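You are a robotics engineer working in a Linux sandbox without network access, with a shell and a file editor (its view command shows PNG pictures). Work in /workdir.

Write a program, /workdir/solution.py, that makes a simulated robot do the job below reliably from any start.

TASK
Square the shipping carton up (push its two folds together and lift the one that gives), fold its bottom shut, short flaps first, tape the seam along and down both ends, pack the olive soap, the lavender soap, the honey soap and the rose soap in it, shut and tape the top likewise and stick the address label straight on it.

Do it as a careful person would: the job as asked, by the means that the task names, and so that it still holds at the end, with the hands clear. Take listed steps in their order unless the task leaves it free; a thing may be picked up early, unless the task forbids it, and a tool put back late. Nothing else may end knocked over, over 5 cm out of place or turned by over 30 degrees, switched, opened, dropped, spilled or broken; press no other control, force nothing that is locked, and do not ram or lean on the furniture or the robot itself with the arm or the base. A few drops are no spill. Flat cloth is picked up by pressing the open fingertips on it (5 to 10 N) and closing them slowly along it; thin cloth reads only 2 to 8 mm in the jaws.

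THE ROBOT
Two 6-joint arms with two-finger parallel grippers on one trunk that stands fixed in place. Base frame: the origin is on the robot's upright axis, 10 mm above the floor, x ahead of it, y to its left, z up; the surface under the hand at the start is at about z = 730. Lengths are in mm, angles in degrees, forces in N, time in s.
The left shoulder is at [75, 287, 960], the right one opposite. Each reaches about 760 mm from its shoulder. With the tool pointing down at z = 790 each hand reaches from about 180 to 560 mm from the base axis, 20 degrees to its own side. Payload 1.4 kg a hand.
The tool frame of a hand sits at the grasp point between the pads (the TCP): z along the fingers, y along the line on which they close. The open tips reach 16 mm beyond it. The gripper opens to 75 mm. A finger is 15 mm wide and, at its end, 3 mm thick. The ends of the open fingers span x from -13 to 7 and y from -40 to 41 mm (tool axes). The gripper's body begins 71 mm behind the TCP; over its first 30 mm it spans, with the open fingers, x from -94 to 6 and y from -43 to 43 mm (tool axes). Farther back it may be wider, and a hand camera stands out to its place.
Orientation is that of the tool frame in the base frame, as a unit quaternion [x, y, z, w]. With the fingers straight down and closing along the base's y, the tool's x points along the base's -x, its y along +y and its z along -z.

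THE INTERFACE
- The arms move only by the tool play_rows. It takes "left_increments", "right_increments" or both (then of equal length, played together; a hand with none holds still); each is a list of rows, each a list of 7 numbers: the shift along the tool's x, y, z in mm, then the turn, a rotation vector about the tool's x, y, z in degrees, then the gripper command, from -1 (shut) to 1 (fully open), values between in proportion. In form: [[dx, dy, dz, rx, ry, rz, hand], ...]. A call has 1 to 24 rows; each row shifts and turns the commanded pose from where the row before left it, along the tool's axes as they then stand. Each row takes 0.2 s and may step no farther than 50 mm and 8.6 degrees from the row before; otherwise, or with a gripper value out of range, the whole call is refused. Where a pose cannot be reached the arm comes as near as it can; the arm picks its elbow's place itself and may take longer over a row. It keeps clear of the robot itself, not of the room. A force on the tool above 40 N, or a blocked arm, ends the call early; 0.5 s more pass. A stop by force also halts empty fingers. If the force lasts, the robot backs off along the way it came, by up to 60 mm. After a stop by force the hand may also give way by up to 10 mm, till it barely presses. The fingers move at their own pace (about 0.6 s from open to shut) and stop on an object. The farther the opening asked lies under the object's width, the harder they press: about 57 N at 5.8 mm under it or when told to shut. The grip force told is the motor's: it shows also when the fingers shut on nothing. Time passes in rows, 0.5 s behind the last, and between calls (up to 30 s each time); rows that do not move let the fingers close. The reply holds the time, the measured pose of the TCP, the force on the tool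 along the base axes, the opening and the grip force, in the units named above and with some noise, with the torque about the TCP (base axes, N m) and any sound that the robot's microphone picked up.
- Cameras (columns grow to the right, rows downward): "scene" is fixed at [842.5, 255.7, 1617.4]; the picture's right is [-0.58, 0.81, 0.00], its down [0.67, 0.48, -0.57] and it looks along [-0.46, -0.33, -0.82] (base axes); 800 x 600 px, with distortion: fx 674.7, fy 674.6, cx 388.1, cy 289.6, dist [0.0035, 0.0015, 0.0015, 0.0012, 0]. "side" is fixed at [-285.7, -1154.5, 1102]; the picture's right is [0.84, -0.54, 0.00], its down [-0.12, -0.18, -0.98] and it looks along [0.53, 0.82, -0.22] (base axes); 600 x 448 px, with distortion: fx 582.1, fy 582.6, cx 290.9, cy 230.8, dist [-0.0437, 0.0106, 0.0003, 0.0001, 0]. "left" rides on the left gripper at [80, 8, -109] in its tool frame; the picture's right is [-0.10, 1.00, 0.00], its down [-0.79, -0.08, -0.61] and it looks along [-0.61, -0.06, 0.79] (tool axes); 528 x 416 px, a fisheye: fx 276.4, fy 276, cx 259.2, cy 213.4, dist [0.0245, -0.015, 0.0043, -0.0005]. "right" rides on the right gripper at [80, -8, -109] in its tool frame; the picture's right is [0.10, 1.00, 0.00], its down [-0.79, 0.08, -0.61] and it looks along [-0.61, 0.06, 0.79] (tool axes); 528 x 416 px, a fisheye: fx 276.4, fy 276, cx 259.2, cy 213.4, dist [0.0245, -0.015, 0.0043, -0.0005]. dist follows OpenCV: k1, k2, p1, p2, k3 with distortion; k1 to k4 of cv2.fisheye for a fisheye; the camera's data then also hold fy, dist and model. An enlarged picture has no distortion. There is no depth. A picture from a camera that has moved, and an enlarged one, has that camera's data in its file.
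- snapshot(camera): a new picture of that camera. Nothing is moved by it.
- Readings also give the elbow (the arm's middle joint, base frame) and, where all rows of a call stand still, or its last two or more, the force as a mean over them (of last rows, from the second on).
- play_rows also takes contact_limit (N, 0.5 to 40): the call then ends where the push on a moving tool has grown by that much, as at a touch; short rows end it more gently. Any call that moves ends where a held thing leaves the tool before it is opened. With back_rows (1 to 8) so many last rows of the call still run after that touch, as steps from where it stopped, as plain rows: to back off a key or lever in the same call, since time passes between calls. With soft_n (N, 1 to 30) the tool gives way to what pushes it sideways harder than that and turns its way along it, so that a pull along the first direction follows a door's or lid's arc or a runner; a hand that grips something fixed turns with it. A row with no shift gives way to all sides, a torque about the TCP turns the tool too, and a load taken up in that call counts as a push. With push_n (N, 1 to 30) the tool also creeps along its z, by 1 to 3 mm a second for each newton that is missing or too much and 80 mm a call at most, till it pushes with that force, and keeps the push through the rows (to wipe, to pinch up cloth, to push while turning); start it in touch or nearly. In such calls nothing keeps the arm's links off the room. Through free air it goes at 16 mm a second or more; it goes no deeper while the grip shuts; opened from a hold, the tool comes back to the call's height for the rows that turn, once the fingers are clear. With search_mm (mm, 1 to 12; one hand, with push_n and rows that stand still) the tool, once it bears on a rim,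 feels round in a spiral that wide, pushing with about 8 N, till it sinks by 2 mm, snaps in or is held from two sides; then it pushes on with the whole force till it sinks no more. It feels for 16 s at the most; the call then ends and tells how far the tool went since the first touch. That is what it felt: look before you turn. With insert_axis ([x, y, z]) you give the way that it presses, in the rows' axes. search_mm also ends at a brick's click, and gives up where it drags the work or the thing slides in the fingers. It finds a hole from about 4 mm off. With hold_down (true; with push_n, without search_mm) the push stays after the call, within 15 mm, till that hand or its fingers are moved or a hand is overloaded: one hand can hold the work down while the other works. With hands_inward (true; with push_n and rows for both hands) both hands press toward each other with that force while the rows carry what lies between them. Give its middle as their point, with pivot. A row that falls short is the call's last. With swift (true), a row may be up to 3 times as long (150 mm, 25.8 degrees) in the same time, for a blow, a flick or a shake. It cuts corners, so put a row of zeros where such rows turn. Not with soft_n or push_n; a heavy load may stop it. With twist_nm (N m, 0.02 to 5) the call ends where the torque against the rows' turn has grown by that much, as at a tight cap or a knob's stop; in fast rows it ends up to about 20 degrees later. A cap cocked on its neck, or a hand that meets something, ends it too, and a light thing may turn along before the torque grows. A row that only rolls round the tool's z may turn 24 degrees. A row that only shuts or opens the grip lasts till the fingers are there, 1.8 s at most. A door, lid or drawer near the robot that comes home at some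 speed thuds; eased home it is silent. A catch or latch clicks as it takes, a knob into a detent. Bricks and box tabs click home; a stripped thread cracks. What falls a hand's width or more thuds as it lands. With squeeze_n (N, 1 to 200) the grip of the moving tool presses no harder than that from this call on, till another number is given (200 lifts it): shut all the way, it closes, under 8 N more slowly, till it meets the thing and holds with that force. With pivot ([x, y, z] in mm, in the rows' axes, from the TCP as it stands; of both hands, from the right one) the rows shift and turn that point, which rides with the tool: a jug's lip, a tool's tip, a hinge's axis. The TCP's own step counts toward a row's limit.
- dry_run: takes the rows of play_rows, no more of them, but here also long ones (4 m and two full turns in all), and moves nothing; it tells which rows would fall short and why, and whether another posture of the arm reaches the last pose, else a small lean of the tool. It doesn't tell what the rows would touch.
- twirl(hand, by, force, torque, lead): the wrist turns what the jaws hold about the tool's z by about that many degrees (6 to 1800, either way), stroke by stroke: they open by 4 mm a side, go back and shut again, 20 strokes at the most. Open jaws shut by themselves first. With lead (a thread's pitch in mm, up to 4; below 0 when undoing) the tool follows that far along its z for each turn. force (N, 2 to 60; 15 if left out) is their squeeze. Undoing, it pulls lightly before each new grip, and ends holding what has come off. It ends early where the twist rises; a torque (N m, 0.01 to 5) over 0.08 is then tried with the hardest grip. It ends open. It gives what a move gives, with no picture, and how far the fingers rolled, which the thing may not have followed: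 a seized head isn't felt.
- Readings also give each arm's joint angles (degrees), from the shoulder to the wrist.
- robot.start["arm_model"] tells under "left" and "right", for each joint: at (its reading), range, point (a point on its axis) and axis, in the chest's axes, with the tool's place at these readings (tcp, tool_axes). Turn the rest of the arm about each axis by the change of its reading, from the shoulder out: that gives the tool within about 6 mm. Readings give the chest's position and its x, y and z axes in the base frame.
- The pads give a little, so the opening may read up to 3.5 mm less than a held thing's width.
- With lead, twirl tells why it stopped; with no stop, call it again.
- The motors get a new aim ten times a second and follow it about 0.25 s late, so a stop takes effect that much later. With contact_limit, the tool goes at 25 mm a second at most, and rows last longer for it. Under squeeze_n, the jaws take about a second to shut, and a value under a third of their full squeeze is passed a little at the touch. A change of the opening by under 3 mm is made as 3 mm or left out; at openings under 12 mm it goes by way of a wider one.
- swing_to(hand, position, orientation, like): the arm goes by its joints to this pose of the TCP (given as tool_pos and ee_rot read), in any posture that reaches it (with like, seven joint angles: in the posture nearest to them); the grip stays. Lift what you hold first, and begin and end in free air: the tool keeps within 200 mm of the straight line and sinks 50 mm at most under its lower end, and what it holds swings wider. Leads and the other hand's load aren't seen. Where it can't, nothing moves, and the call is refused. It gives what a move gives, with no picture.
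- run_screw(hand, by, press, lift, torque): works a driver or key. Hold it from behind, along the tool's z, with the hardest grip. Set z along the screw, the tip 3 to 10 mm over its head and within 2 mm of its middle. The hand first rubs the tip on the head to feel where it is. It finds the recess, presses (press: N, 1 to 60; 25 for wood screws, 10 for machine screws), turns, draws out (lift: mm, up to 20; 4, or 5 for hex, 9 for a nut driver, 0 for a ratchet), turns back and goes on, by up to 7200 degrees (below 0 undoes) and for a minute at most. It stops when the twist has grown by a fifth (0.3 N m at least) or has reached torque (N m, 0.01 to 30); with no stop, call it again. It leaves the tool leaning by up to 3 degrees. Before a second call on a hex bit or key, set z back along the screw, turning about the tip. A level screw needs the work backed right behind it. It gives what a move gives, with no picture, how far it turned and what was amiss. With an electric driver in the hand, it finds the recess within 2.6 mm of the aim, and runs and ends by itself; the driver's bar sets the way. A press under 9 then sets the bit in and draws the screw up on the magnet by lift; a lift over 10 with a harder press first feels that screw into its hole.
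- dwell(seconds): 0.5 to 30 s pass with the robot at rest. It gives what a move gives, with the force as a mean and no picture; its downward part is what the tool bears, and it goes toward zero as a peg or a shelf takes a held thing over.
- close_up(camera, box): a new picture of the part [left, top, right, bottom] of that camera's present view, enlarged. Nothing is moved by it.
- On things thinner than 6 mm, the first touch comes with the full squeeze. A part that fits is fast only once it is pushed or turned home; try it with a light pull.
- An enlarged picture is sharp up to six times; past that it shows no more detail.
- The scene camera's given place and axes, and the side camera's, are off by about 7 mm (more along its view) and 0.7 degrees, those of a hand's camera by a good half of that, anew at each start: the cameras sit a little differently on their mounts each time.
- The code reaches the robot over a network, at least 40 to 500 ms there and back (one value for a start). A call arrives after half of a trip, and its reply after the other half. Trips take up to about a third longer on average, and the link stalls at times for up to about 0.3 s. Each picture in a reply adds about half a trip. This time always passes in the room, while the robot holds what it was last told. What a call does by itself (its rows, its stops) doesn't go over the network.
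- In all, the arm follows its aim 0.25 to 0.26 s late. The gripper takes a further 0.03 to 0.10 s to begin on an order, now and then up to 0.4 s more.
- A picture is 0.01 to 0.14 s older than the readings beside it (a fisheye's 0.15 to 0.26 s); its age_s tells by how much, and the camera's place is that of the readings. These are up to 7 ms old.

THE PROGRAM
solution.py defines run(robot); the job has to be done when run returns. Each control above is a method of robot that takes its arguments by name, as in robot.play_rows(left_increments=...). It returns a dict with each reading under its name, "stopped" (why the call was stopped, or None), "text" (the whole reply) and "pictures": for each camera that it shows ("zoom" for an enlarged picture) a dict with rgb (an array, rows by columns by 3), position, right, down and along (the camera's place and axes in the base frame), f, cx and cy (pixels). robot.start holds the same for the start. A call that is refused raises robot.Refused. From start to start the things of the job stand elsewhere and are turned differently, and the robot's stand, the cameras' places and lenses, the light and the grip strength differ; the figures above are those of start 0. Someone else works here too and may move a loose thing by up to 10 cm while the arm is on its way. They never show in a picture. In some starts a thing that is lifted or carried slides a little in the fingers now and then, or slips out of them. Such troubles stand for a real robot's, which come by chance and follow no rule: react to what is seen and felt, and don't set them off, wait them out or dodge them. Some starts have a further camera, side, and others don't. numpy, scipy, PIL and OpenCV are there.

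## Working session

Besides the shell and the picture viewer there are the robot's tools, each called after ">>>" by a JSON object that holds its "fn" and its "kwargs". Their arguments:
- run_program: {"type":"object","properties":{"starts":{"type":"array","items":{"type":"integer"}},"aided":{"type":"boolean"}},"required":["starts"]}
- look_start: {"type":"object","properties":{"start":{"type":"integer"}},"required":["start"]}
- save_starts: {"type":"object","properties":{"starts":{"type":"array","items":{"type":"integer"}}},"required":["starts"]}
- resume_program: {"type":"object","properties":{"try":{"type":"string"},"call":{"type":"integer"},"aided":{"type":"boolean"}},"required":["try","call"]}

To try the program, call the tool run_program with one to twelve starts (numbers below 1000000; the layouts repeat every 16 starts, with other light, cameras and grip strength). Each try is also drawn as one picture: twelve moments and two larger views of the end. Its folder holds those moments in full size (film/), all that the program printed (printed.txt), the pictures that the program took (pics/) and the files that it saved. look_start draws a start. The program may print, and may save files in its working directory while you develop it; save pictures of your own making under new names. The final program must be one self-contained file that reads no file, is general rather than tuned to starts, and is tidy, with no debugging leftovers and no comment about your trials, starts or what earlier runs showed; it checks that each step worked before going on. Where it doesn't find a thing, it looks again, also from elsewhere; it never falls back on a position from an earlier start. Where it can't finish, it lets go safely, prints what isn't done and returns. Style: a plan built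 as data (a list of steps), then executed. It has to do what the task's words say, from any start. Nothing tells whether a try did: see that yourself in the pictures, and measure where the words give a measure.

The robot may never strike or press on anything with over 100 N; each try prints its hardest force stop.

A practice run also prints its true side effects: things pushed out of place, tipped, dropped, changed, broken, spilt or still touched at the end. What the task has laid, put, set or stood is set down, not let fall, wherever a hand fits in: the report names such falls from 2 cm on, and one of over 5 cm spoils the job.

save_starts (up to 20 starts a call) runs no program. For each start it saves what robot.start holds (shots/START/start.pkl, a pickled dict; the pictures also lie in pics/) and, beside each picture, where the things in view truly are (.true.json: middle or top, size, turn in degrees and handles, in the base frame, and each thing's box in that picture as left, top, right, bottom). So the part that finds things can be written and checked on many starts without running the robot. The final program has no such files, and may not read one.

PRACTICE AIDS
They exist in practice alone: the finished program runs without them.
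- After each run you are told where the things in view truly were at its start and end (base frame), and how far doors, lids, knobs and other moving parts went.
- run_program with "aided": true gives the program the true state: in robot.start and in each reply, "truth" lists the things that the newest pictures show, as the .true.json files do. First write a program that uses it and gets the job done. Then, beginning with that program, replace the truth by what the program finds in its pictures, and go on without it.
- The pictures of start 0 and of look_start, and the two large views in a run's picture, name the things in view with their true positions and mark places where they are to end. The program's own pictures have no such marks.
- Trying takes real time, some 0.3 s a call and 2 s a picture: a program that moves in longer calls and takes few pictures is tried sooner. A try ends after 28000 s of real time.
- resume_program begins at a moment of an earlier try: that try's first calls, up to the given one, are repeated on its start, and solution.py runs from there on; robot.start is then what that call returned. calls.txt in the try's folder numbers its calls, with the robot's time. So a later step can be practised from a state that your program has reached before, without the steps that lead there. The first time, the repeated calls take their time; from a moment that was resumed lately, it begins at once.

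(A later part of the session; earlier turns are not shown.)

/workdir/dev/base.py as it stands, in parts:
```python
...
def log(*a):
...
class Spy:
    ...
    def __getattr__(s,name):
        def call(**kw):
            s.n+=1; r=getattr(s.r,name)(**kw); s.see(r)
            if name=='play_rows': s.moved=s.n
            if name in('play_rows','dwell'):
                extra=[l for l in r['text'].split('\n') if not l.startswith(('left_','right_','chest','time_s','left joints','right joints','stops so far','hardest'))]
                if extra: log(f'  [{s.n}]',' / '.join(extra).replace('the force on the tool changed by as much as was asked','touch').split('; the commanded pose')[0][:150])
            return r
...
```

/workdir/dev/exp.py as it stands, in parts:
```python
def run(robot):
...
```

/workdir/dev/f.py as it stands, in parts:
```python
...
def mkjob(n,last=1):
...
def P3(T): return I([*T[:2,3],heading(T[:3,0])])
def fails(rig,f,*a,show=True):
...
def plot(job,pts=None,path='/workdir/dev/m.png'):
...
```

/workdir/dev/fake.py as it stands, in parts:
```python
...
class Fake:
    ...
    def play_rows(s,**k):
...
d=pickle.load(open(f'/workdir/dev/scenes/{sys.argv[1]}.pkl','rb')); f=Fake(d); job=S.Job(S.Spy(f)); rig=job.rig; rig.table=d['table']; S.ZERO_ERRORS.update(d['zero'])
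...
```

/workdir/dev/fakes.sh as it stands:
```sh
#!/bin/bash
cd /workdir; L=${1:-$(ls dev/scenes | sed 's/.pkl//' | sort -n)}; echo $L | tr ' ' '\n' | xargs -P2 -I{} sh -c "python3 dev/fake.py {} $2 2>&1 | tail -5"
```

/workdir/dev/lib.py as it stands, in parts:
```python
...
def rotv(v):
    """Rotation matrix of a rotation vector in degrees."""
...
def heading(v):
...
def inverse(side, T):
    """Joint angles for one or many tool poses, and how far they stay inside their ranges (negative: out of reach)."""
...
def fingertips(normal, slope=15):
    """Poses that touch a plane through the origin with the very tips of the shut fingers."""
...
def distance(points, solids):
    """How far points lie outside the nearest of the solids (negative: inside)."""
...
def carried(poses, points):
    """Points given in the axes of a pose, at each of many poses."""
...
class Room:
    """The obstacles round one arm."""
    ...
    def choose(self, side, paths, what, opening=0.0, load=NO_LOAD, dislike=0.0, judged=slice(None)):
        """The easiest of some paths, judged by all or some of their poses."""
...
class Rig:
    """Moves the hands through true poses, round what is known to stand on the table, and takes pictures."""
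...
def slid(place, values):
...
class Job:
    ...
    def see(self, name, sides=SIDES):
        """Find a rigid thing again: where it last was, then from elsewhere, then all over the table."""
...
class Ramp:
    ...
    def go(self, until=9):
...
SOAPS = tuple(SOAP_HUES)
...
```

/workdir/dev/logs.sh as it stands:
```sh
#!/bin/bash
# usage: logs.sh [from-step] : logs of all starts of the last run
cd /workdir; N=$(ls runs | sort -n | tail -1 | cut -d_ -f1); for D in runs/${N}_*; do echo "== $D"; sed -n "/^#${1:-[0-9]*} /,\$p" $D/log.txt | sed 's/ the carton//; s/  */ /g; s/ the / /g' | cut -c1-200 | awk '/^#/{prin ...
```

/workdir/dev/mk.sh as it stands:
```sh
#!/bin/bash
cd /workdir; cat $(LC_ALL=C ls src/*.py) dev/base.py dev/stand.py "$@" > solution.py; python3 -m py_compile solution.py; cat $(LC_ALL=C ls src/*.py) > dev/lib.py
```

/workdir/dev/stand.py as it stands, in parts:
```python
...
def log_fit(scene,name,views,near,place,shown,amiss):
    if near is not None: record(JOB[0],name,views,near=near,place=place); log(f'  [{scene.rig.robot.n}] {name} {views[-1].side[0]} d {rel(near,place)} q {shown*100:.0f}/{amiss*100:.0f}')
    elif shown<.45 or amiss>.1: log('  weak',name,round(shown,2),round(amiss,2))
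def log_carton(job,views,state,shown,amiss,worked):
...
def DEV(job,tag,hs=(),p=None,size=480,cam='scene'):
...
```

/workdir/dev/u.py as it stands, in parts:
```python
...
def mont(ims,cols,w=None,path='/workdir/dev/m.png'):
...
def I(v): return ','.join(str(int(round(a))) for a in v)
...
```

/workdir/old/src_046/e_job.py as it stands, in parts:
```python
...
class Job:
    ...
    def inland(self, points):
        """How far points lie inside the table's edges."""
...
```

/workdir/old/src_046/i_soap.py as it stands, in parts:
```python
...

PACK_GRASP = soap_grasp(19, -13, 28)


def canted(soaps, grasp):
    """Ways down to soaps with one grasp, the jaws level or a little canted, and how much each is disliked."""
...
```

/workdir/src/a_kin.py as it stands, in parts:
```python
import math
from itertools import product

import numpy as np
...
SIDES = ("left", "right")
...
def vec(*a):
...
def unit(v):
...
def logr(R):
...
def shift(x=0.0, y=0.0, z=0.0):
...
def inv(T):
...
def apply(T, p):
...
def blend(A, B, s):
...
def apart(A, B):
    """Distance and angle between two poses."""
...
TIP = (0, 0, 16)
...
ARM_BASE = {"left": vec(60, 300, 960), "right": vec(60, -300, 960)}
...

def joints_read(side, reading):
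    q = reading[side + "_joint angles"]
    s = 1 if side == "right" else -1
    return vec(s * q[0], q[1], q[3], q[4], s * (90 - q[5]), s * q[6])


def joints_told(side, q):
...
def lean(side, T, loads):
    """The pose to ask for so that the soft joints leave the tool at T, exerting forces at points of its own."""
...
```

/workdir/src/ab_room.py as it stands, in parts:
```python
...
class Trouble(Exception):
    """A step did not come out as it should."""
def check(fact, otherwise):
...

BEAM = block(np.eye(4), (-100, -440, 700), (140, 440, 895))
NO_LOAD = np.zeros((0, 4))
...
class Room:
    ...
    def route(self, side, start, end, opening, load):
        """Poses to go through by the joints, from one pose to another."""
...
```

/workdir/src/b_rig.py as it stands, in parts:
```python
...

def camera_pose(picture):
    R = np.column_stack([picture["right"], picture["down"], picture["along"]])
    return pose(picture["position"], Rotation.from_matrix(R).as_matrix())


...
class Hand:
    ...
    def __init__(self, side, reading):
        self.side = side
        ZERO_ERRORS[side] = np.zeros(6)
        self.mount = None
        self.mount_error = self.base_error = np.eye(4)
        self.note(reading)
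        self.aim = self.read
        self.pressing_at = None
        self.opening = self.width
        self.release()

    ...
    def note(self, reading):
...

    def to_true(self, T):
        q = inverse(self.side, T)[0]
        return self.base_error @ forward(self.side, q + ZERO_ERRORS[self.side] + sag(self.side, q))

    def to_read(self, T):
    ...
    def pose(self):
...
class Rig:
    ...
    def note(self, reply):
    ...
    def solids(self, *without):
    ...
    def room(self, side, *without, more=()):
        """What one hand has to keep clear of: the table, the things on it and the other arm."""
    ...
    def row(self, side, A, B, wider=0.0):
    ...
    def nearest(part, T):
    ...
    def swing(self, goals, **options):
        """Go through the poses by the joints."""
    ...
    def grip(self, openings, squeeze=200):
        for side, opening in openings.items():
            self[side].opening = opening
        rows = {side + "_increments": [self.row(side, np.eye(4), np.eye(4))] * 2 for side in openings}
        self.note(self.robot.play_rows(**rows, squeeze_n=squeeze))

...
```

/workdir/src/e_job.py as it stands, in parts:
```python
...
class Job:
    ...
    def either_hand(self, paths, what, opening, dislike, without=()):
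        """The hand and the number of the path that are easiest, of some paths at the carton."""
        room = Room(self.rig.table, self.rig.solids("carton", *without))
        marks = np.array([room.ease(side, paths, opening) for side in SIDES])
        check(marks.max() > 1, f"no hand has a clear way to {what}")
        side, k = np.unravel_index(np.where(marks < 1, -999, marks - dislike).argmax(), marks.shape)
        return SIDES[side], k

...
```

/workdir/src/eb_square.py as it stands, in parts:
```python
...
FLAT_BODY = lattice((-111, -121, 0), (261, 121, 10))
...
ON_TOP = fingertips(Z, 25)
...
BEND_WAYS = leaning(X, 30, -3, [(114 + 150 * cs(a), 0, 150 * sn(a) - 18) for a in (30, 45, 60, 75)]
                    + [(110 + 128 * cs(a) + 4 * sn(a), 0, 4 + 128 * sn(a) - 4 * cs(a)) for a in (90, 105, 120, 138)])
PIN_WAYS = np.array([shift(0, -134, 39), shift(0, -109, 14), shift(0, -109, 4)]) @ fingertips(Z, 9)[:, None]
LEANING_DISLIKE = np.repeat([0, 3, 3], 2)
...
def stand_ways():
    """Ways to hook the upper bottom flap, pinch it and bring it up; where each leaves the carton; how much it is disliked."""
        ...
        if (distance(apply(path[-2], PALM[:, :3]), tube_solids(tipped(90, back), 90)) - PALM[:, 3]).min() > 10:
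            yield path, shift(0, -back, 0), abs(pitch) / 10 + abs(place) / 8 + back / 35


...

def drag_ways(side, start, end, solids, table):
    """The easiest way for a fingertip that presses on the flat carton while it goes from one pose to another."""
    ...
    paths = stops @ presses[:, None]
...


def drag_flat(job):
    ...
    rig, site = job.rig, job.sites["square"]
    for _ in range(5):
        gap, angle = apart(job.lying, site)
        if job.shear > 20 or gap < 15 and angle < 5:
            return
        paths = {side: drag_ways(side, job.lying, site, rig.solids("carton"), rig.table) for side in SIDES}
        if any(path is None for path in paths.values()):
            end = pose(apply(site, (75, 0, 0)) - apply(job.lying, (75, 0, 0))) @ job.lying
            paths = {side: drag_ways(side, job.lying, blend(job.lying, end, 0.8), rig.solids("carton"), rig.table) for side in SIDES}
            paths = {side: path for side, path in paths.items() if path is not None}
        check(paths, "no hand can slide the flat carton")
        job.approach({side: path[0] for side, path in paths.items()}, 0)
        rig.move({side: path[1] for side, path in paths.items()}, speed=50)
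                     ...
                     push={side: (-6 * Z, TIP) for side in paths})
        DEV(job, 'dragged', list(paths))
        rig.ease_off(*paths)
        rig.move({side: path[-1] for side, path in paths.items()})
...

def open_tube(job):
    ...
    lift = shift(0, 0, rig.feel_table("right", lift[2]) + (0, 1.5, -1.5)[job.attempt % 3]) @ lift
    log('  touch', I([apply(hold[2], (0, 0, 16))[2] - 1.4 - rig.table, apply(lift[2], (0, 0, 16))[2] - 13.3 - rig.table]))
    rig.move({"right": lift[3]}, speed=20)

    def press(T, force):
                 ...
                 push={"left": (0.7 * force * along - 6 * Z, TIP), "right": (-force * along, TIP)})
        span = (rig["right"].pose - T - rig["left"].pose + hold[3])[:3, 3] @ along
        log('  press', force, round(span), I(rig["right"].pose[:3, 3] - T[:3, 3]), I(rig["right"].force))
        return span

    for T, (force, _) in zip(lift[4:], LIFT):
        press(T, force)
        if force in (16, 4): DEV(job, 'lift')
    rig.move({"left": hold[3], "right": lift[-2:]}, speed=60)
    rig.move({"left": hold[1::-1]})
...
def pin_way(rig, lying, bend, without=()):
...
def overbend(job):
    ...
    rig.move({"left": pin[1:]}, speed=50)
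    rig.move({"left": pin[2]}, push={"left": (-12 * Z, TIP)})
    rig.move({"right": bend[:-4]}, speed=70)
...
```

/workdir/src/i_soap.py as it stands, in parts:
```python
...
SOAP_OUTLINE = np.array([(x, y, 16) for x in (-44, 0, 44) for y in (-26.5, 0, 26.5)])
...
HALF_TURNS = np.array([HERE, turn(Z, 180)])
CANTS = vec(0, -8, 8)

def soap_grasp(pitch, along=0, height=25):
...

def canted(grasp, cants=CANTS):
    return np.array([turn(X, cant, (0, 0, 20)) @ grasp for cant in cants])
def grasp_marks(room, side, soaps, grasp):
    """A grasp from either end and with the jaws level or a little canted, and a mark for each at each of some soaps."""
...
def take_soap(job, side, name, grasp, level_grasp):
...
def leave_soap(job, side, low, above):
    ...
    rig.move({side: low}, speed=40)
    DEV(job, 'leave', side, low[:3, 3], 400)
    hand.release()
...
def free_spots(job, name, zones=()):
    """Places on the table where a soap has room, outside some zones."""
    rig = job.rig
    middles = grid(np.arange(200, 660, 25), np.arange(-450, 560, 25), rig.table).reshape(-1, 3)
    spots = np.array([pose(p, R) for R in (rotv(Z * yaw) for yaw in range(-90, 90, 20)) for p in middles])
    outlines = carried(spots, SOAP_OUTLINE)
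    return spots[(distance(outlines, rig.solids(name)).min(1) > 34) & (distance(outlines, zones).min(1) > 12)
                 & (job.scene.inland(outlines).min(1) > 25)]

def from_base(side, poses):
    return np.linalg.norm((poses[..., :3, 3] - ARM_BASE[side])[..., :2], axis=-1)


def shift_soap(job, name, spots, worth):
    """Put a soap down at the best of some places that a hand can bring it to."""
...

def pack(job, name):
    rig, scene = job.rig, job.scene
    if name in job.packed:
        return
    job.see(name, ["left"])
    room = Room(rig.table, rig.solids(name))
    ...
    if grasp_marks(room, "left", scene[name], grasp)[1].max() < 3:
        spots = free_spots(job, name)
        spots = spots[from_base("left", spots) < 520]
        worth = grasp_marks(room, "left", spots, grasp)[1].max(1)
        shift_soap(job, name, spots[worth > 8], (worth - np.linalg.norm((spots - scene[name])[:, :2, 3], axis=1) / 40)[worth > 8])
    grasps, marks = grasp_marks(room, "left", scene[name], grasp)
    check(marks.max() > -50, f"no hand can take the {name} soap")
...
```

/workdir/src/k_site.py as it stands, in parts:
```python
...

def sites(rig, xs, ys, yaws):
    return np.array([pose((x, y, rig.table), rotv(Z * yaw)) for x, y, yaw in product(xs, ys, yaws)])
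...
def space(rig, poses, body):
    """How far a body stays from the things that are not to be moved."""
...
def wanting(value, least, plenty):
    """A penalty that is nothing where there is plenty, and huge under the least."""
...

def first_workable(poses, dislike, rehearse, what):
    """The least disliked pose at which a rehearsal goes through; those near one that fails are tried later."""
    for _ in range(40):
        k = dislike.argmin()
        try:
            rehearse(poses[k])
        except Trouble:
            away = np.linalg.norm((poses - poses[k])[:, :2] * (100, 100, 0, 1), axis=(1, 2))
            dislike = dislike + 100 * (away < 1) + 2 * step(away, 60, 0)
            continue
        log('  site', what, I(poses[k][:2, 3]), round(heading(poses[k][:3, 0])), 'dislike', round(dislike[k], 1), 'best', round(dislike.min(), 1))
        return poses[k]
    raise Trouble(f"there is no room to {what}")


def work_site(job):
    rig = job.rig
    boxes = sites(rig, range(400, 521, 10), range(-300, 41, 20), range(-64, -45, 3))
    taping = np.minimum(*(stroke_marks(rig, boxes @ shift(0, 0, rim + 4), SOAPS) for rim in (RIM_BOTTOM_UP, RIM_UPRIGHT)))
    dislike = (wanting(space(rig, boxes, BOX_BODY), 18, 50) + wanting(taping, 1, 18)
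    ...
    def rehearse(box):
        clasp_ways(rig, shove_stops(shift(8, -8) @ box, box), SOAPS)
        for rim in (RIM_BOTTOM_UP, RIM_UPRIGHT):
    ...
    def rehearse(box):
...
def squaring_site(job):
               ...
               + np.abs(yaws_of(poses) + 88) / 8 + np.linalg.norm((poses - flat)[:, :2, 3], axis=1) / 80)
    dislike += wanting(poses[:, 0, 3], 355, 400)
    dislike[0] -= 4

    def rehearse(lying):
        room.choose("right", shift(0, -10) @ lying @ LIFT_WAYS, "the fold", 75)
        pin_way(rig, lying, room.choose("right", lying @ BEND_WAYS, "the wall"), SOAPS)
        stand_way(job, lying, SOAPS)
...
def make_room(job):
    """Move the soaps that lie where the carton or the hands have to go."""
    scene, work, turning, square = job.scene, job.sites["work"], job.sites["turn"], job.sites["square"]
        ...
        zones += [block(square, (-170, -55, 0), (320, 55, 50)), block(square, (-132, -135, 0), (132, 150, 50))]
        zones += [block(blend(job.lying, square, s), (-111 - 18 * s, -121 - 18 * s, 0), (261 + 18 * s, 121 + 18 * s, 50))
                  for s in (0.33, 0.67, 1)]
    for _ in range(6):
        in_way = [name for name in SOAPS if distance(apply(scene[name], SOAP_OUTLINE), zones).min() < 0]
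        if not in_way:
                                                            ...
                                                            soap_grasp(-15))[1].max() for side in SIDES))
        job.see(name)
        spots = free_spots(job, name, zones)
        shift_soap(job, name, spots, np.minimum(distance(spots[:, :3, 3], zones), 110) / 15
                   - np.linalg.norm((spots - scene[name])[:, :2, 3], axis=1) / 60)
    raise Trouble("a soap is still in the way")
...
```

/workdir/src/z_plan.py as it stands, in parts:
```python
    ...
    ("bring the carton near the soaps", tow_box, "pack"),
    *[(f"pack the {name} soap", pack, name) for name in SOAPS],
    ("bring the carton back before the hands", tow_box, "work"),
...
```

```bash
cd /workdir && python3 - <<'E'
import sys; sys.path.insert(0,'dev'); from ed import *
f='src/b_rig.py'
sub('src/a_kin.py','import math\n','import math\nimport re\n')
sub('src/ab_room.py','(140, 440, 895)','(148, 440, 900)')
fn(f,'Rig.move','''
    def move(self, paths, speed=150.0, spin=40.0, push=None, **options):
        """Take each hand through its poses (mm and degrees a second), exerting the forces in push on the way.

        Tells whether it ended at a touch that was asked for; any other stop is a trouble."""
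        hands, ahead = [self[side] for side in paths], []
        for hand in hands:
            path = np.reshape(paths[hand.side], (-1, 4, 4))
            hand.pressing_at = path[-1]
            forces, at = (push or {}).get(hand.side, (np.zeros(3), TIP))
            ahead.append([hand.to_read(lean(hand.side, T, [(F, at), hand.burden]))
                          for T, F in zip(path, np.broadcast_to(forces, (len(path), 3)))])
        ahead = [[own[min(k, len(own) - 1)] for own in ahead] for k in range(max(map(len, ahead)))]
        for _ in range(30):
            aims = [[hand.aim for hand in hands]]
            for target in ahead:
                legs = list(zip(aims[-1], target))
                spans = np.array([apart(*leg) for leg in legs]) / (0.2 * min(speed, 240), 0.2 * min(spin, 42))
                n = max(1, math.ceil(spans.max() - 1e-6))
                aims += [[blend(*leg, (i + 1) / n) for leg in legs] for i in range(n)]
            done, short = self.play(hands, aims[:25], options)
            if self.reply["stopped"]:
                check("contact_limit" in options, self.reply["stopped"])
                return True
            ahead = aims[done + 1:]
            if short:
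                ahead = ahead[2:] or ahead[-1:]
            if not ahead:
                return False
        raise Trouble("an arm cannot follow its way")

    def play(self, hands, aims, options):
        """One call. Tells how many rows were played, and whether the last of them fell short."""
        parts = list(zip(*aims))
        rows = {hand.side + "_increments": [hand.row(A, B) for A, B in zip(part, part[1:])] for hand, part in zip(hands, parts)}
        self.note(self.robot.play_rows(**rows, **options))
        short = {side: rest for side, *rest in re.findall(FELL_SHORT, self.reply["text"])}
        done = max((int(row) for row, *_ in short.values()), default=len(aims) - 1)
        for hand, part in zip(hands, parts):
            hand.aim = part[done]
            if self.reply["stopped"]:
                hand.aim = self.nearest(part, hand.read) if "contact_limit" in options else hand.read
                hand.pressing_at = None
            elif hand.side in short:
                missing = vec(*short[hand.side][1:]).sum() / (sum(apart(part[done - 1], part[done])) + 1e-6)
                hand.aim, hand.astray = blend(part[done], part[done - 1], min(missing, 1)), True
        return done, bool(short)
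''')
fn(f,'Rig.row','')
sub(f,'''    def to_true(self, T):''','''    def row(self, A, B):
        step = inv(A) @ B
        return [float(v) for v in (*step[:3, 3], *logr(step[:3, :3]), np.clip(self.opening / 37.5 - 1, -1, 1))]

    def to_true(self, T):''')
sub(f,'self.row(side, np.eye(4), np.eye(4))','self[side].row(np.eye(4), np.eye(4))')
sub(f,'''        self.aim = self.read
''','''        self.aim, self.astray = self.read, False
''')
sub(f,'''def camera_pose(picture):''','''FELL_SHORT = r"(left|right) hand out of reach.*?row (\\d+).*?short by ([\\d.]+) mm and ([\\d.]+) degrees"


def camera_pose(picture):''')
fn(f,'Rig.travel','''
    def travel(self, side, T, *without):
        """Go to a pose in free air by a way that is clear."""
        hand = self[side]
        self.swing({side: self.room(side, *without).route(side, hand.goal, T, max(hand.opening, hand.width), hand.load)})
        if hand.astray:
            check(apart(hand.pose, T)[0] < 40, f"the {side} hand has not got where it should")
            hand.astray = False
            self.note(self.robot.swing_to(hand=side, position=hand.aim[:3, 3].tolist(), like=joints_told(side, hand.joints),
                                          orientation=Rotation.from_matrix(hand.aim[:3, :3]).as_quat().tolist()))
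''')
sub('src/i_soap.py','rig.solids(name)).min(1) > 34','rig.solids(name)).min(1) > 25')
sub('src/i_soap.py','np.arange(200, 660, 25), np.arange(-450, 560, 25)','np.arange(200, 660, 20), np.arange(-450, 560, 20)')
sub('src/k_site.py','''    dislike += wanting(poses[:, 0, 3], 355, 400)
''','''    dislike += wanting(poses[:, 0, 3], 355, 410) + wanting(-poses[:, 1, 3] + job.scene["label"][1, 3], -80, 100)
''')
sub('src/eb_square.py','abs(pitch) / 10 +','abs(pitch) / 7 +')
sub('src/eb_square.py','(-12 * Z, TIP)','(-9 * Z, TIP)')
sub('src/eb_square.py','''        span = (rig["right"].pose - T - rig["left"].pose + hold[3])[:3, 3] @ along
        log('  press', force, round(span), I(rig["right"].pose[:3, 3] - T[:3, 3]), I(rig["right"].force))
        return span
''','')
sub('src/eb_square.py','''        if force in (16, 4): DEV(job, 'lift')
''','')
sub('src/eb_square.py','''    log('  touch', I([apply(hold[2], (0, 0, 16))[2] - 1.4 - rig.table, apply(lift[2], (0, 0, 16))[2] - 13.3 - rig.table]))
''','')
sub('src/eb_square.py','''        DEV(job, 'dragged', list(paths))
''','')
sub('src/i_soap.py',"DEV(job, 'leave', side, low","DEV(job, 'leave', (), low")
sub('dev/base.py',"if extra: log(","if extra and 'as much as was asked' not in extra[0]: log(")
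sub('dev/stand.py',"shown<.45","shown<.38")
E
dev/mk.sh dev/exp.py; cat > dev/t.py <<'E'
from f import *
import u; ims=[]
for n in (1,5,15):
    job=mkjob(n,22); rig=job.rig; print(n,{k:P3(T) for k,T in job.sites.items()})
    if not hasattr(job,'F'): print(n,'ok'); continue
    print(list(job.F)); F=job.F.get('shift_soap')
    if F: print(F['name'],len(F['spots']), [[round(grasp_marks(F['room'],s,job.scene[F['name']],soap_grasp(p))[1].max()) for p in (0,-15,-30,-45,15)] for s in SIDES] if 'room' in F else '')
    ims.append(plot(job,F['spots'][:,:3,3] if F else None))
u.mont(ims,3,500)
E
rm -f dev/m.png; cd dev && python3 t.py
```

```text
1 {'work': '440,-160,-52', 'turn': '395,-90,-88', 'pack': '425,-40,-130', 'square': '410,-240,-96'}
1 ok
5 {'work': '420,-220,-61', 'turn': '365,-115,-100', 'pack': '440,-100,-138', 'square': '395,-220,-96'}
['<module>', 'pack', 'see', 'watch', '<lambda>', 'check']
15 {'work': '430,-160,-55', 'turn': '350,-115,-88', 'pack': '365,-100,-138', 'square': '395,-200,-104'}
['<module>', 'drag_flat']
```

View /workdir/dev/m.png

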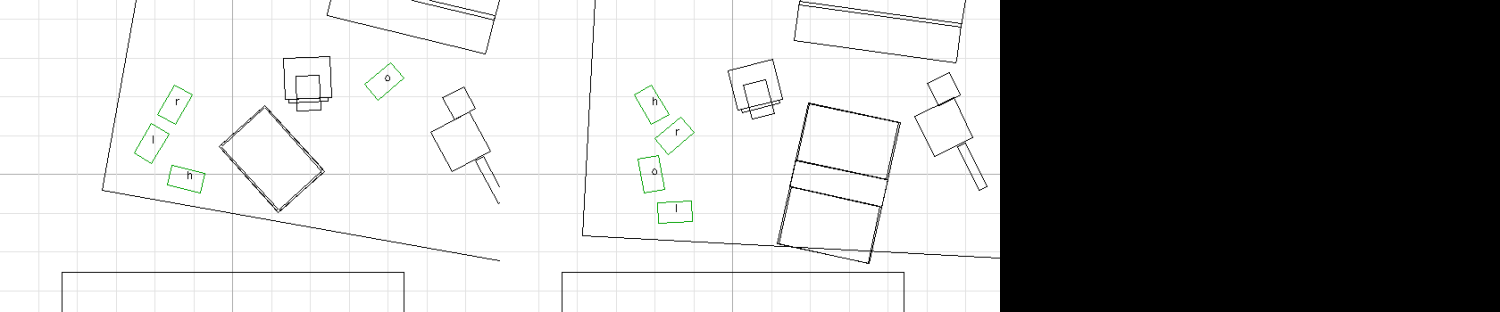

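```bash
cd /workdir && python3 - <<'E'
import sys; sys.path.insert(0,'dev'); from ed import *
f='src/eb_square.py'
fn(f,'drag_ways','''
def dragged(start, end, share):
    """The flat carton on its way from one pose to another, turning about its middle."""
    return blend(start @ shift(75), end @ shift(75), share) @ shift(-75)


def drag_way(rig, side, start, end, places):
    """The easiest way for a fingertip that presses on the flat carton while it goes from one pose to another."""
    presses = np.concatenate([shift(x, y, 8 + min(5, (x + 110) / 30)) @ ON_TOP[::5] for x, y in product(places, (0, -35, 35))])
    stops = [shift(0, 0, 45) @ start] + [dragged(start, end, s) for s in np.linspace(0, 1, 5)] + [shift(0, 0, 45) @ end]
    return Room(rig.table, rig.solids("carton")).choose(side, stops @ presses[:, None], "the flat carton", judged=(1, 3, 5),
                                                        dislike=30 * presses[:, 2, 2] - np.abs(presses[:, 0, 3] - 75) / 40)


def drag_ways(rig, start, site):
    """Both hands' ways as far toward the site as they can go; else one hand's, which brings the carton nearer to the other."""
    for share in (1.06, 0.6, 0.3):
        with suppress(Trouble):
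            return {side: drag_way(rig, side, start, dragged(start, site, share), places)
                    for side, places in zip(SIDES, ((-60, -10), (210, 160)))}
    side = min(SIDES, key=lambda side: from_base(side, start @ shift(75)))
    nearer = pose(70 * unit((400, -50, rig.table) - apply(start, (75, 0, 0)))) @ start
    return {side: drag_way(rig, side, start, nearer, (75,))}
''')
sub(f,'''        paths = {side: drag_ways(side, job.lying, site, rig.solids("carton"), rig.table) for side in SIDES}
        if any(path is None for path in paths.values()):
            end = pose(apply(site, (75, 0, 0)) - apply(job.lying, (75, 0, 0))) @ job.lying
            paths = {side: drag_ways(side, job.lying, blend(job.lying, end, 0.8), rig.solids("carton"), rig.table) for side in SIDES}
            paths = {side: path for side, path in paths.items() if path is not None}
        check(paths, "no hand can slide the flat carton")
''','''        paths = drag_ways(rig, job.lying, site)
''')
sub(f,'''    for _ in range(5):
        gap, angle = apart(job.lying, site)
        if job.shear > 20 or gap < 15 and angle < 5:''','''    for allowed in np.linspace(1, 1.6, 7):
        gap, angle = apart(job.lying, site)
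        if job.shear > 20 or gap < 15 * allowed and angle < 5 * allowed:''')
sub('src/a_kin.py','from itertools','from contextlib import suppress\nfrom itertools')
fn('src/i_soap.py','from_base','')
sub('src/a_kin.py','''def joints_read(''','''def from_base(side, poses):
    return np.linalg.norm((poses[..., :3, 3] - ARM_BASE[side])[..., :2], axis=-1)


def joints_read(''')
f='src/i_soap.py'
sub(f,'''    outlines = carried(spots, SOAP_OUTLINE)
''','''    spots = spots[from_base("left", spots) < 620]
    outlines = carried(spots, SOAP_OUTLINE)
''')
sub(f,'"""Places on the table where a soap has room, outside some zones."""','"""Places within the left hand\'s reach where a soap has room, outside some zones."""')
sub(f,'job.see(name, ["left"])','job.see(name)')
f='src/k_site.py'
sub(f,'blend(job.lying, square, s)','dragged(job.lying, square, s)')
sub(f,'''                   - np.linalg.norm((spots - scene[name])[:, :2, 3], axis=1) / 60)''','''                   - np.linalg.norm((spots - scene[name])[:, :2, 3], axis=1) / 60 - 4 * step(from_base("left", spots), 460, 540))''')
sub(f,'''    dislike[0] -= 4
''','''    ways = np.array([[dragged(flat, T, s) for s in (0.35, 0.7)] for T in poses])
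    dislike += 15 * step(space(rig, ways, FLAT_BODY[::2]).min(1), 15, -15)
    dislike[0] -= 4
''')
E
echo 'def run(robot): dev_run(robot,last=22,tries=2)' > dev/exp.py; dev/mk.sh dev/exp.py; time SHOW=x dev/fakes.sh
```

```text
L1 robot 944s cpu 23s 
L0 robot 814s cpu 32s 
L2 robot 873s cpu 24s 
L3 robot 111s cpu 20s FAIL #6 square the carton: the left hand has no clear way to the lower flap @overbend>pin_way>choose
L5 robot 49s cpu 12s FAIL #2 move the soaps out of the way: no hand can move the olive soap @make_room>shift_soap><lambda>>check
L4 robot 874s cpu 26s 
L6 robot 917s cpu 25s 
L7 robot 870s cpu 26s 
L8 robot 882s cpu 25s 
L9 robot 901s cpu 26s 
L10 robot 880s cpu 28s 
L11 robot 834s cpu 21s 
L12 robot 864s cpu 18s 
L13 robot 881s cpu 29s 
L14 robot 918s cpu 23s 
L15 robot 878s cpu 28s 
real	3m31.409s
user	6m21.337s
sys	0m17.527s
```

```bash
cd /workdir && python3 - <<'E'
import sys; sys.path.insert(0,'dev'); from ed import *
sub('src/eb_square.py','''PIN_WAYS = np.array([shift(0, -134, 39), shift(0, -109, 14), shift(0, -109, 4)]) @ fingertips(Z, 9)[:, None]''','''PIN_WAYS = np.concatenate([np.array([shift(x, -125, 39), shift(x, -107, 14), shift(x, -107, 4)]) @ fingertips(Z, 9)[:, None]
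                           for x in (-35, 0, 25)])''')
sub('src/k_site.py','pin_way(rig, lying, room','pin_way(rig, shift(-8) @ lying, room')
E
dev/mk.sh dev/exp.py; cat > dev/t.py <<'E'
from f import *
import u; ims=[]
job=mkjob(3,1); rig=job.rig
for yaw in (-104,-88,-72): print(yaw,[[fails(rig,pin_way,rig,L:=pose((x,y,rig.table),rotv(Z*yaw)),L@BEND_WAYS[1],SOAPS,show=0)[:3] for x in (360,380,400,420)] for y in (0,-120,-240)])
for n in (5,):
    job=mkjob(n,4); rig=job.rig; print(n,{k:P3(T) for k,T in job.sites.items()})
    F=job.F.get('shift_soap'); Z_=job.F['make_room']['zones']; rig.things['z']=Z_
    if F: print(F['name'],len(F['spots']), [[round(grasp_marks(F['room'],s,job.scene[F['name']],soap_grasp(p))[1].max()) for p in (0,-15,-30,-45,15)] for s in SIDES] if 'room' in F else '')
    ims.append(plot(job,F['spots'][:,:3,3] if F else None))
u.mont(ims,1,500)
E
rm -f dev/m.png; cd dev && python3 t.py
```

```text
-104 [['ok', 'ok', 'ok', 'ok'], ['ok', 'ok', 'ok', 'ok'], ['ok', 'ok', 'ok', 'ok']]
-88 [['ok', 'ok', 'ok', 'ok'], ['ok', 'ok', 'ok', 'ok'], ['ok', 'ok', 'ok', 'ok']]
-72 [['ok', 'ok', 'ok', 'ok'], ['ok', 'ok', 'ok', 'ok'], ['l-0', 'l-0', 'l0n', 'l0n']]
5 {'work': '420,-220,-61', 'turn': '365,-115,-100', 'pack': '440,-100,-138', 'square': '395,-240,-96'}
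olive 17 [[-99, -99, -99, -99, -99], [-99, -99, -99, 22, -99]]
```

View /workdir/dev/m.png

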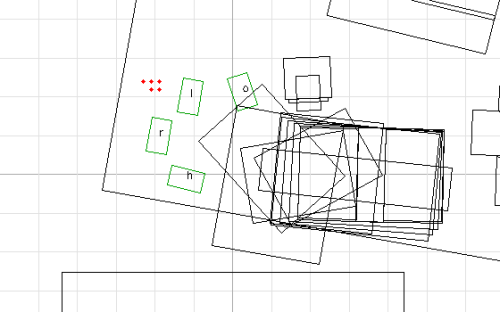

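```bash
cd /workdir && python3 - <<'E'
import sys; sys.path.insert(0,'dev'); from ed import *
f='src/i_soap.py'
sub(f,'CANTS = vec(0, -8, 8)','CANTS = vec(0, -8, 8, -15, 15)\nPITCHES = (0, -15, -30, -45, 15)')
fn(f,'shift_soap','''
def within_reach(job, side, name):
    room = Room(job.rig.table, job.rig.solids(name))
    return any(grasp_marks(room, side, job.scene[name], soap_grasp(pitch))[1].max() > -50 for pitch in PITCHES)


def shift_soap(job, name, spots, worth):
    """Put a soap down at the best of some places that a hand can bring it to."""
    rig, best = job.rig, (-np.inf, None)
    room = Room(rig.table, rig.solids(name))
    for side, pitch in product(SIDES, PITCHES):
        grasps, first = grasp_marks(room, side, job.scene[name], soap_grasp(pitch))
        order = np.argsort(-worth)
        order = order[inverse(side, spots[order, None] @ grasps[::len(CANTS)])[1].max(1) > 8][:80]
        if first.max() < -50 or not len(order):
            continue
        marks = grasp_marks(room, side, spots[order], soap_grasp(pitch))[1]
        marks = np.where(marks < -50, -np.inf, marks + first.max() + worth[order, None] - abs(pitch) / 15)
        if marks.max() > best[0]:
            k, way = np.unravel_index(marks.argmax(), marks.shape)
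            best = (marks.max(), side, pitch, grasps[first.argmax()], grasps[way], spots[order[k]])
    check(best[1], f"no hand can move the {name} soap")
    _, side, pitch, take, put, spot = best
    log('  shift', name, side[0], '->', I(spot[:2, 3]), pitch)
    take_soap(job, side, name, take, soap_grasp(pitch))
    leave_soap(job, side, shift(0, 0, 1.5) @ spot @ put, 50)
    job.scene.note(name, spot)


def fetch_soap(job, name, grasp):
    """Lay a soap where the left hand can take it with some grasp."""
    spots = free_spots(job, name)
    spots = spots[np.argsort(np.linalg.norm((spots - job.scene[name])[:, :2, 3], axis=1))[:1200]]
    marks = grasp_marks(Room(job.rig.table, job.rig.solids(name)), "left", spots, grasp)[1].max(1)
    shift_soap(job, name, spots[marks > 8], (marks - np.linspace(0, 5, len(spots)))[marks > 8])
''')
sub(f,'''        spots = free_spots(job, name)
        spots = spots[from_base("left", spots) < 520]
        worth = grasp_marks(room, "left", spots, grasp)[1].max(1)
        shift_soap(job, name, spots[worth > 8], (worth - np.linalg.norm((spots - scene[name])[:, :2, 3], axis=1) / 40)[worth > 8])
''','''        fetch_soap(job, name, grasp)
''')
f='src/k_site.py'
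s=open(f).read(); a=s.index('    for _ in range(6):\n        in_way'); b=s.index('        spots = free_spots(job, name, zones)')
open(f,'w').write(s[:a]+'''    for _ in range(9):
        handy = {name: [within_reach(job, side, name) for side in SIDES] for name in SOAPS}
        amiss = [name for name in SOAPS if not handy[name][0] or distance(apply(scene[name], SOAP_OUTLINE), zones).min() < 0]
        if not amiss:
            return
        name = max(amiss, key=lambda name: (any(handy[name]), not handy[name][0], scene[name][1, 3]))
        job.see(name)
        if not within_reach(job, "left", name):
            fetch_soap(job, name, soap_grasp(-30))
            continue
'''+s[b:])
sub(f,'or the hands have to go."""','or the hands have to go, or out of the left hand\'s reach."""')
E
dev/mk.sh dev/exp.py; time SHOW=shift dev/fakes.sh "5 3 1 15"
```

```text
L5 robot 570s cpu 19s shift olive r -> 360,-10 -45|shift lavender l -> 500,190 -15|shift olive l -> 600,110 -30|shift rose l -> 620,210 -30|FAIL #17 pack the olive soap: no hand can move the olive soap @pack>fetch_soap>shift_soap><lambda>>check
L3 robot 146s cpu 20s shift honey l -> 340,190 -30|shift lavender l -> 460,210 -30|FAIL #7 stand bottom up: no hand has a clear way to the bottom flap @stand_up>stand_way>either_hand><lambda>>check
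L1 robot 572s cpu 20s shift rose l -> 440,270 0|shift lavender l -> 360,150 0|shift honey l -> 540,210 -30|shift olive l -> 620,270 -30|FAIL #17 pack the olive soap: no hand can move the olive soap @pack>fetch_soap>shift_soap><lambda>>check
L15 robot 908s cpu 40s shift rose l -> 500,190 -15|shift olive l -> 380,250 0|shift honey l -> 580,250 -30|shift honey l -> 380,270 -30|shift rose l -> 500,190 -15
real	1m2.681s
user	1m35.646s
sys	0m7.614s
```

```bash
cd /workdir && python3 - <<'E'
import sys; sys.path.insert(0,'dev'); from ed import *
f='src/k_site.py'
fn(f,'first_workable','''
def first_workable(poses, dislike, rehearse, what):
    """The least disliked pose at and round which a rehearsal goes through; those near one that fails are tried later."""
    best = (0, None)
    for _ in range(30):
        k, passed = dislike.argmin(), 0
        with suppress(Trouble):
            for wobble in WOBBLES:
                rehearse(slid(poses[k], wobble))
                passed += 1
        best = max(best, (passed * (1 if dislike[k] < 100 else 0.1), k), key=lambda tried: tried[0])
        if passed == len(WOBBLES):
            break
        away = np.linalg.norm((poses - poses[k])[:, :2] * (100, 100, 0, 1), axis=(1, 2))
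        dislike = dislike + 1000 * (away < 1) + 2 * step(away, 60, 0)
    check(best[0], f"there is no room to {what}")
    log('  site', what.split()[0], I(poses[best[1]][:2, 3]), round(heading(poses[best[1]][:3, 0])), 'd', round(dislike[best[1]] % 1000), *[best[0]] * (best[0] < 5))
    return poses[best[1]]
''')
sub(f,'def sites(','WOBBLES = ((0, 0, 0), (7, 7, 3), (-7, -7, 3), (7, -7, -3), (-7, 7, -3))\n\n\ndef sites(')
sub(f,'shift(-8) @ lying','lying'); sub(f,'shift(0, -10) @ lying','lying'); sub(f,'shift(8, -8) @ box, box','box, box')
sub(f,'not handy[name][0], scene[name][1, 3]))','not handy[name][0]))')
sub(f,'''        shift_soap(job, name, spots, np.minimum(distance(spots[:, :3, 3], zones), 110) / 15
                   - np.linalg.norm((spots - scene[name])[:, :2, 3], axis=1) / 60 - 4 * step(from_base("left", spots), 460, 540))''','''        shift_soap(job, name, spots, np.minimum(distance(spots[:, :3, 3], zones), 110) / 15 - np.linspace(0, 3, len(spots))
                   + np.clip(left_marks(job, name, spots, PACK_GRASP), 0, 15))''')
f='src/i_soap.py'
fn(f,'fetch_soap','''
def left_marks(job, name, spots, grasp):
    return grasp_marks(Room(job.rig.table, job.rig.solids(name)), "left", spots, grasp)[1].max(1, initial=-99)


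def fetch_soap(job, name, grasp):
    """Lay a soap where the left hand can take it with some grasp."""
    spots = free_spots(job, name)
    marks = left_marks(job, name, spots, grasp)
    shift_soap(job, name, spots[marks > 8], (marks - np.linspace(0, 5, len(spots)))[marks > 8])
''')
sub(f,'''    return spots[(distance(outlines, rig.solids(name)).min(1) > 25) & (distance(outlines, zones).min(1) > 12)
                 & (job.scene.inland(outlines).min(1) > 25)]''','''    spots = spots[(distance(outlines, rig.solids(name)).min(1) > 25) & (distance(outlines, zones).min(1) > 12)
                  & (job.scene.inland(outlines).min(1) > 25)]
    return spots[np.argsort(np.linalg.norm((spots - job.scene[name])[:, :2, 3], axis=1))[:900]]''')
sub(f,'outside some zones."""','outside some zones; the nearest come first."""')
sub(f,'def canted(','PACK_GRASP = soap_grasp(19, -13, 28)\n\n\ndef canted(')
sub(f,'''def pack(job, name):
    rig, scene = job.rig, job.scene
    if name in job.packed:
        return
''','''def pack(job, count):
    """Pack the next soap: the first on the list, unless that one could not be taken."""
    rig, scene = job.rig, job.scene
    if len(job.packed) >= count:
        return
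    left = [name for name in SOAPS if name not in job.packed]
    name = left[max(0, job.attempt - 1) % len(left)]
''')
sub('src/z_plan.py','*[(f"pack the {name} soap", pack, name) for name in SOAPS]','*[(f"pack soap {count} of 4", pack, count) for count in (1, 2, 3, 4)]')
sub('src/e_job.py','check(marks.max() > 1, f"no hand','check(marks.max() > (1 if without else -6), f"no hand')
sub('src/e_job.py','np.where(marks < 1, -999, marks - dislike)','np.where(marks < 1, marks - 999, marks - dislike)')
E
dev/mk.sh dev/exp.py; time SHOW=site dev/fakes.sh "5 3 1 15"
```

```text
L3 robot 891s cpu 46s shut 440,-160 -52 d 1|turn 380,-240 -88 d 5|pack 365,-140 -146 d 3|square 380,-200 -96 d 14
L5 robot 1028s cpu 46s shut 420,-220 -61 d 6|turn 380,-40 -100 d 8|pack 425,-60 -130 d 5|square 410,-140 -104 d 16
L1 robot 960s cpu 37s shut 440,-160 -52 d 1|turn 395,-90 -88 d 5|pack 425,-40 -130 d 3|square 425,-160 -88 d 7
L15 robot 876s cpu 79s shut 430,-160 -55 d 1|turn 350,-115 -88 d 5|pack 365,-100 -138 d 2|square 380,-80 -104 d 19
real	2m7.693s
user	3m15.669s
sys	0m15.147s
```

```bash
cd /workdir && echo 'def run(robot): dev_run(robot,tries=2)' > dev/exp.py; dev/mk.sh dev/exp.py
```

```text
(no output)
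```

>>> {"fn": "run_program", "kwargs": {"starts": [10,11,2], "aided": true}}

```text
start 10: the program ran to its end; ended at 677 s after 384 calls; force stops 0; side effects: none; picture: runs/051_start10/film.png
truly, at the start (base frame, mm): olive soap middle [323.0, 4.0, 754.0], turned 177.0 degrees; shipping carton inside top [362.0, -228.0, 816.0], turned -115.0 degrees; lavender soap middle [365.0, 193.0, 754.0], turned 164.0 degrees; honey soap middle [459.0, -22.0, 754.0], turned 159.0 degrees; rose soap middle [482.0, 115.0, 754.0], turned 111.0 degrees; address label middle [583.0, 9.0, 812.0], turned -120.0 degrees; shipping carton left bottom flap middle [341.0, -179.0, 745.0], turned to 0.0 degrees (shut 90.0, open 0.0); shipping carton front bottom flap middle [322.0, -209.0, 739.0], turned to 0.0 degrees (shut 90.0, open 0.0); shipping carton left wall middle [413.0, -213.0, 745.0], turned to 2.0 degrees (shut 90.0, open 0.0); shipping carton back bottom flap middle [258.0, -344.0, 748.0], turned to 0.0 degrees (shut 90.0, open 0.0); shipping carton left top flap middle [485.0, -247.0, 745.0], turned to 0.0 degrees (shut 90.0, open 0.0); shipping carton front top flap middle [474.0, -281.0, 739.0], turned to 0.0 degrees (shut 90.0, open 0.0); shipping carton back wall middle [333.0, -380.0, 748.0], turned to 178.0 degrees (shut 90.0, open 0.0); shipping carton right bottom flap middle [246.0, -377.0, 741.0], turned to -0.0 degrees (shut 90.0, open 0.0); shipping carton right wall middle [318.0, -412.0, 741.0], turned to 2.0 degrees (shut 90.0, open 0.0); shipping carton back top flap middle [409.0, -416.0, 748.0], turned to 0.0 degrees (shut 90.0, open 0.0)
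truly, at the end (base frame, mm): shipping carton middle [358.0, -177.0, 859.0], turned -59.0 degrees; olive soap middle [507.0, 234.0, 754.0], turned -109.0 degrees; shipping carton inside top [424.0, -137.0, 898.0], turned -59.0 degrees; lavender soap middle [365.0, 193.0, 754.0], turned 164.0 degrees; honey soap middle [312.0, 92.0, 754.0], turned -89.0 degrees; rose soap middle [482.0, 115.0, 754.0], turned 111.0 degrees; address label middle [583.0, 9.0, 812.0], turned -120.0 degrees; shipping carton right wall middle [483.0, -233.0, 859.0], turned to 88.6 degrees (shut 90.0, open 0.0); shipping carton left wall middle [366.0, -42.0, 859.0], turned to 88.6 degrees (shut 90.0, open 0.0); shipping carton right bottom flap middle [464.0, -200.0, 900.0], turned to 90.0 degrees (shut 90.0, open 0.0); shipping carton left bottom flap middle [386.0, -76.0, 900.0], turned to 90.0 degrees (shut 90.0, open 0.0); shipping carton right top flap middle [483.0, -234.0, 779.0], turned to -0.1 degrees (shut 90.0, open 0.0); shipping carton left top flap middle [367.0, -43.0, 779.0], turned to 0.4 degrees (shut 90.0, open 0.0); shipping carton front bottom flap middle [391.0, -157.0, 904.0], turned to 90.3 degrees (shut 90.0, open 0.0); shipping carton back bottom flap middle [459.0, -119.0, 904.0], turned to 90.3 degrees (shut 90.0, open 0.0); shipping carton back wall middle [491.0, -99.0, 859.0], turned to 91.4 degrees (shut 90.0, open 0.0)
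truly, parts that move: shipping carton left bottom flap turns from 90 (shut) to 0 (open) degrees: 0 at the start, -0.1 to 121.1 on the way, 90 at the end; shipping carton front bottom flap turns from 90 (shut) to 0 (open) degrees: 0 at the start, 0 to 90.3 on the way, 90.3 at the end; shipping carton left wall turns from 90 (shut) to 0 (open) degrees: 2 at the start, 2 to 103.9 on the way, 88.6 at the end; shipping carton back bottom flap turns from 90 (shut) to 0 (open) degrees: 0 at the start, -3.6 to 90.3 on the way, 90.3 at the end; shipping carton left top flap turns from 90 (shut) to 0 (open) degrees: 0 at the start, 0 to 1.8 on the way, 0.4 at the end; shipping carton front top flap turns from 90 (shut) to 0 (open) degrees: 0 at the start, 0 to 1.7 on the way, 1.2 at the end; shipping carton back wall turns from 90 (shut) to 0 (open) degrees: 178 at the start, 45 to 178 on the way, 91.4 at the end; shipping carton right bottom flap turns from 90 (shut) to 0 (open) degrees: -0 at the start, -1.2 to 134 on the way, 90 at the end

start 11: the program ran to its end; ended at 376 s after 219 calls; force stops 1, the hardest at 46 N; side effects: so carton right bottom is still touched; picture: runs/051_start11/film.png
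truly, at the start (base frame, mm): shipping carton middle [442.0, -265.0, 733.0], turned -53.0 degrees; olive soap middle [426.0, -40.0, 748.0], turned 149.0 degrees; shipping carton inside top [411.0, -289.0, 810.0], turned -53.0 degrees; lavender soap middle [389.0, 200.0, 748.0], turned -176.0 degrees; honey soap middle [569.0, 176.0, 748.0], turned 146.0 degrees; rose soap middle [340.0, 56.0, 748.0], turned -107.0 degrees; address label middle [612.0, 9.0, 806.0], turned -130.0 degrees; shipping carton left bottom flap middle [357.0, -285.0, 740.0], turned to 0.0 degrees (shut 90.0, open 0.0); shipping carton left wall middle [421.0, -237.0, 740.0], turned to 2.0 degrees (shut 90.0, open 0.0); shipping carton front bottom flap middle [375.0, -315.0, 733.0], turned to 0.0 degrees (shut 90.0, open 0.0); shipping carton left top flap middle [485.0, -189.0, 740.0], turned to 0.0 degrees (shut 90.0, open 0.0); shipping carton front top flap middle [509.0, -214.0, 733.0], turned to 0.0 degrees (shut 90.0, open 0.0); shipping carton back bottom flap middle [466.0, -435.0, 742.0], turned to 0.0 degrees (shut 90.0, open 0.0); shipping carton back wall middle [533.0, -384.0, 742.0], turned to 178.0 degrees (shut 90.0, open 0.0); shipping carton back top flap middle [600.0, -334.0, 742.0], turned to 0.0 degrees (shut 90.0, open 0.0); shipping carton right bottom flap middle [490.0, -461.0, 736.0], turned to -0.0 degrees (shut 90.0, open 0.0)
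truly, at the end (base frame, mm): shipping carton middle [381.0, -109.0, 853.0], turned -66.0 degrees; olive soap middle [391.0, 306.0, 748.0], turned 170.0 degrees; shipping carton inside top [451.0, -78.0, 892.0], turned -66.0 degrees; lavender soap middle [389.0, 200.0, 748.0], turned -176.0 degrees; honey soap middle [569.0, 176.0, 748.0], turned 146.0 degrees; rose soap middle [340.0, 56.0, 748.0], turned -107.0 degrees; address label middle [612.0, 9.0, 806.0], turned -130.0 degrees; shipping carton right bottom flap middle [502.0, -197.0, 933.0], turned to 1.2 degrees (shut 90.0, open 0.0); shipping carton right wall middle [502.0, -198.0, 853.0], turned to 75.5 degrees (shut 90.0, open 0.0); shipping carton back bottom flap middle [532.0, -82.0, 937.0], turned to -0.1 degrees (shut 90.0, open 0.0); shipping carton front bottom flap middle [384.0, -108.0, 937.0], turned to 4.5 degrees (shut 90.0, open 0.0); shipping carton back wall middle [532.0, -82.0, 853.0], turned to 104.5 degrees (shut 90.0, open 0.0); shipping carton right top flap middle [502.0, -199.0, 773.0], turned to -1.2 degrees (shut 90.0, open 0.0); shipping carton left bottom flap middle [411.0, 7.0, 933.0], turned to -1.0 degrees (shut 90.0, open 0.0); shipping carton back top flap middle [529.0, -84.0, 769.0], turned to 5.2 degrees (shut 90.0, open 0.0); shipping carton left wall middle [411.0, 6.0, 853.0], turned to 75.5 degrees (shut 90.0, open 0.0)
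truly, parts that move: shipping carton left bottom flap turns from 90 (shut) to 0 (open) degrees: 0 at the start, -4.6 to 0 on the way, -1 at the end; shipping carton left wall turns from 90 (shut) to 0 (open) degrees: 2 at the start, 2 to 135 on the way, 75.5 at the end; shipping carton front bottom flap turns from 90 (shut) to 0 (open) degrees: 0 at the start, 0 to 17.9 on the way, 4.5 at the end; shipping carton left top flap turns from 90 (shut) to 0 (open) degrees: 0 at the start, 0 to 2.2 on the way, 1.3 at the end; shipping carton front top flap turns from 90 (shut) to 0 (open) degrees: 0 at the start, -1.6 to 1.5 on the way, -1.6 at the end; shipping carton back bottom flap turns from 90 (shut) to 0 (open) degrees: 0 at the start, -4 to 0 on the way, -0.1 at the end; shipping carton back wall turns from 90 (shut) to 0 (open) degrees: 178 at the start, 45 to 178 on the way, 104.5 at the end; shipping carton back top flap turns from 90 (shut) to 0 (open) degrees: 0 at the start, 0 to 7.2 on the way, 5.2 at the end

start 2: the simulator could not run this start; take another
```

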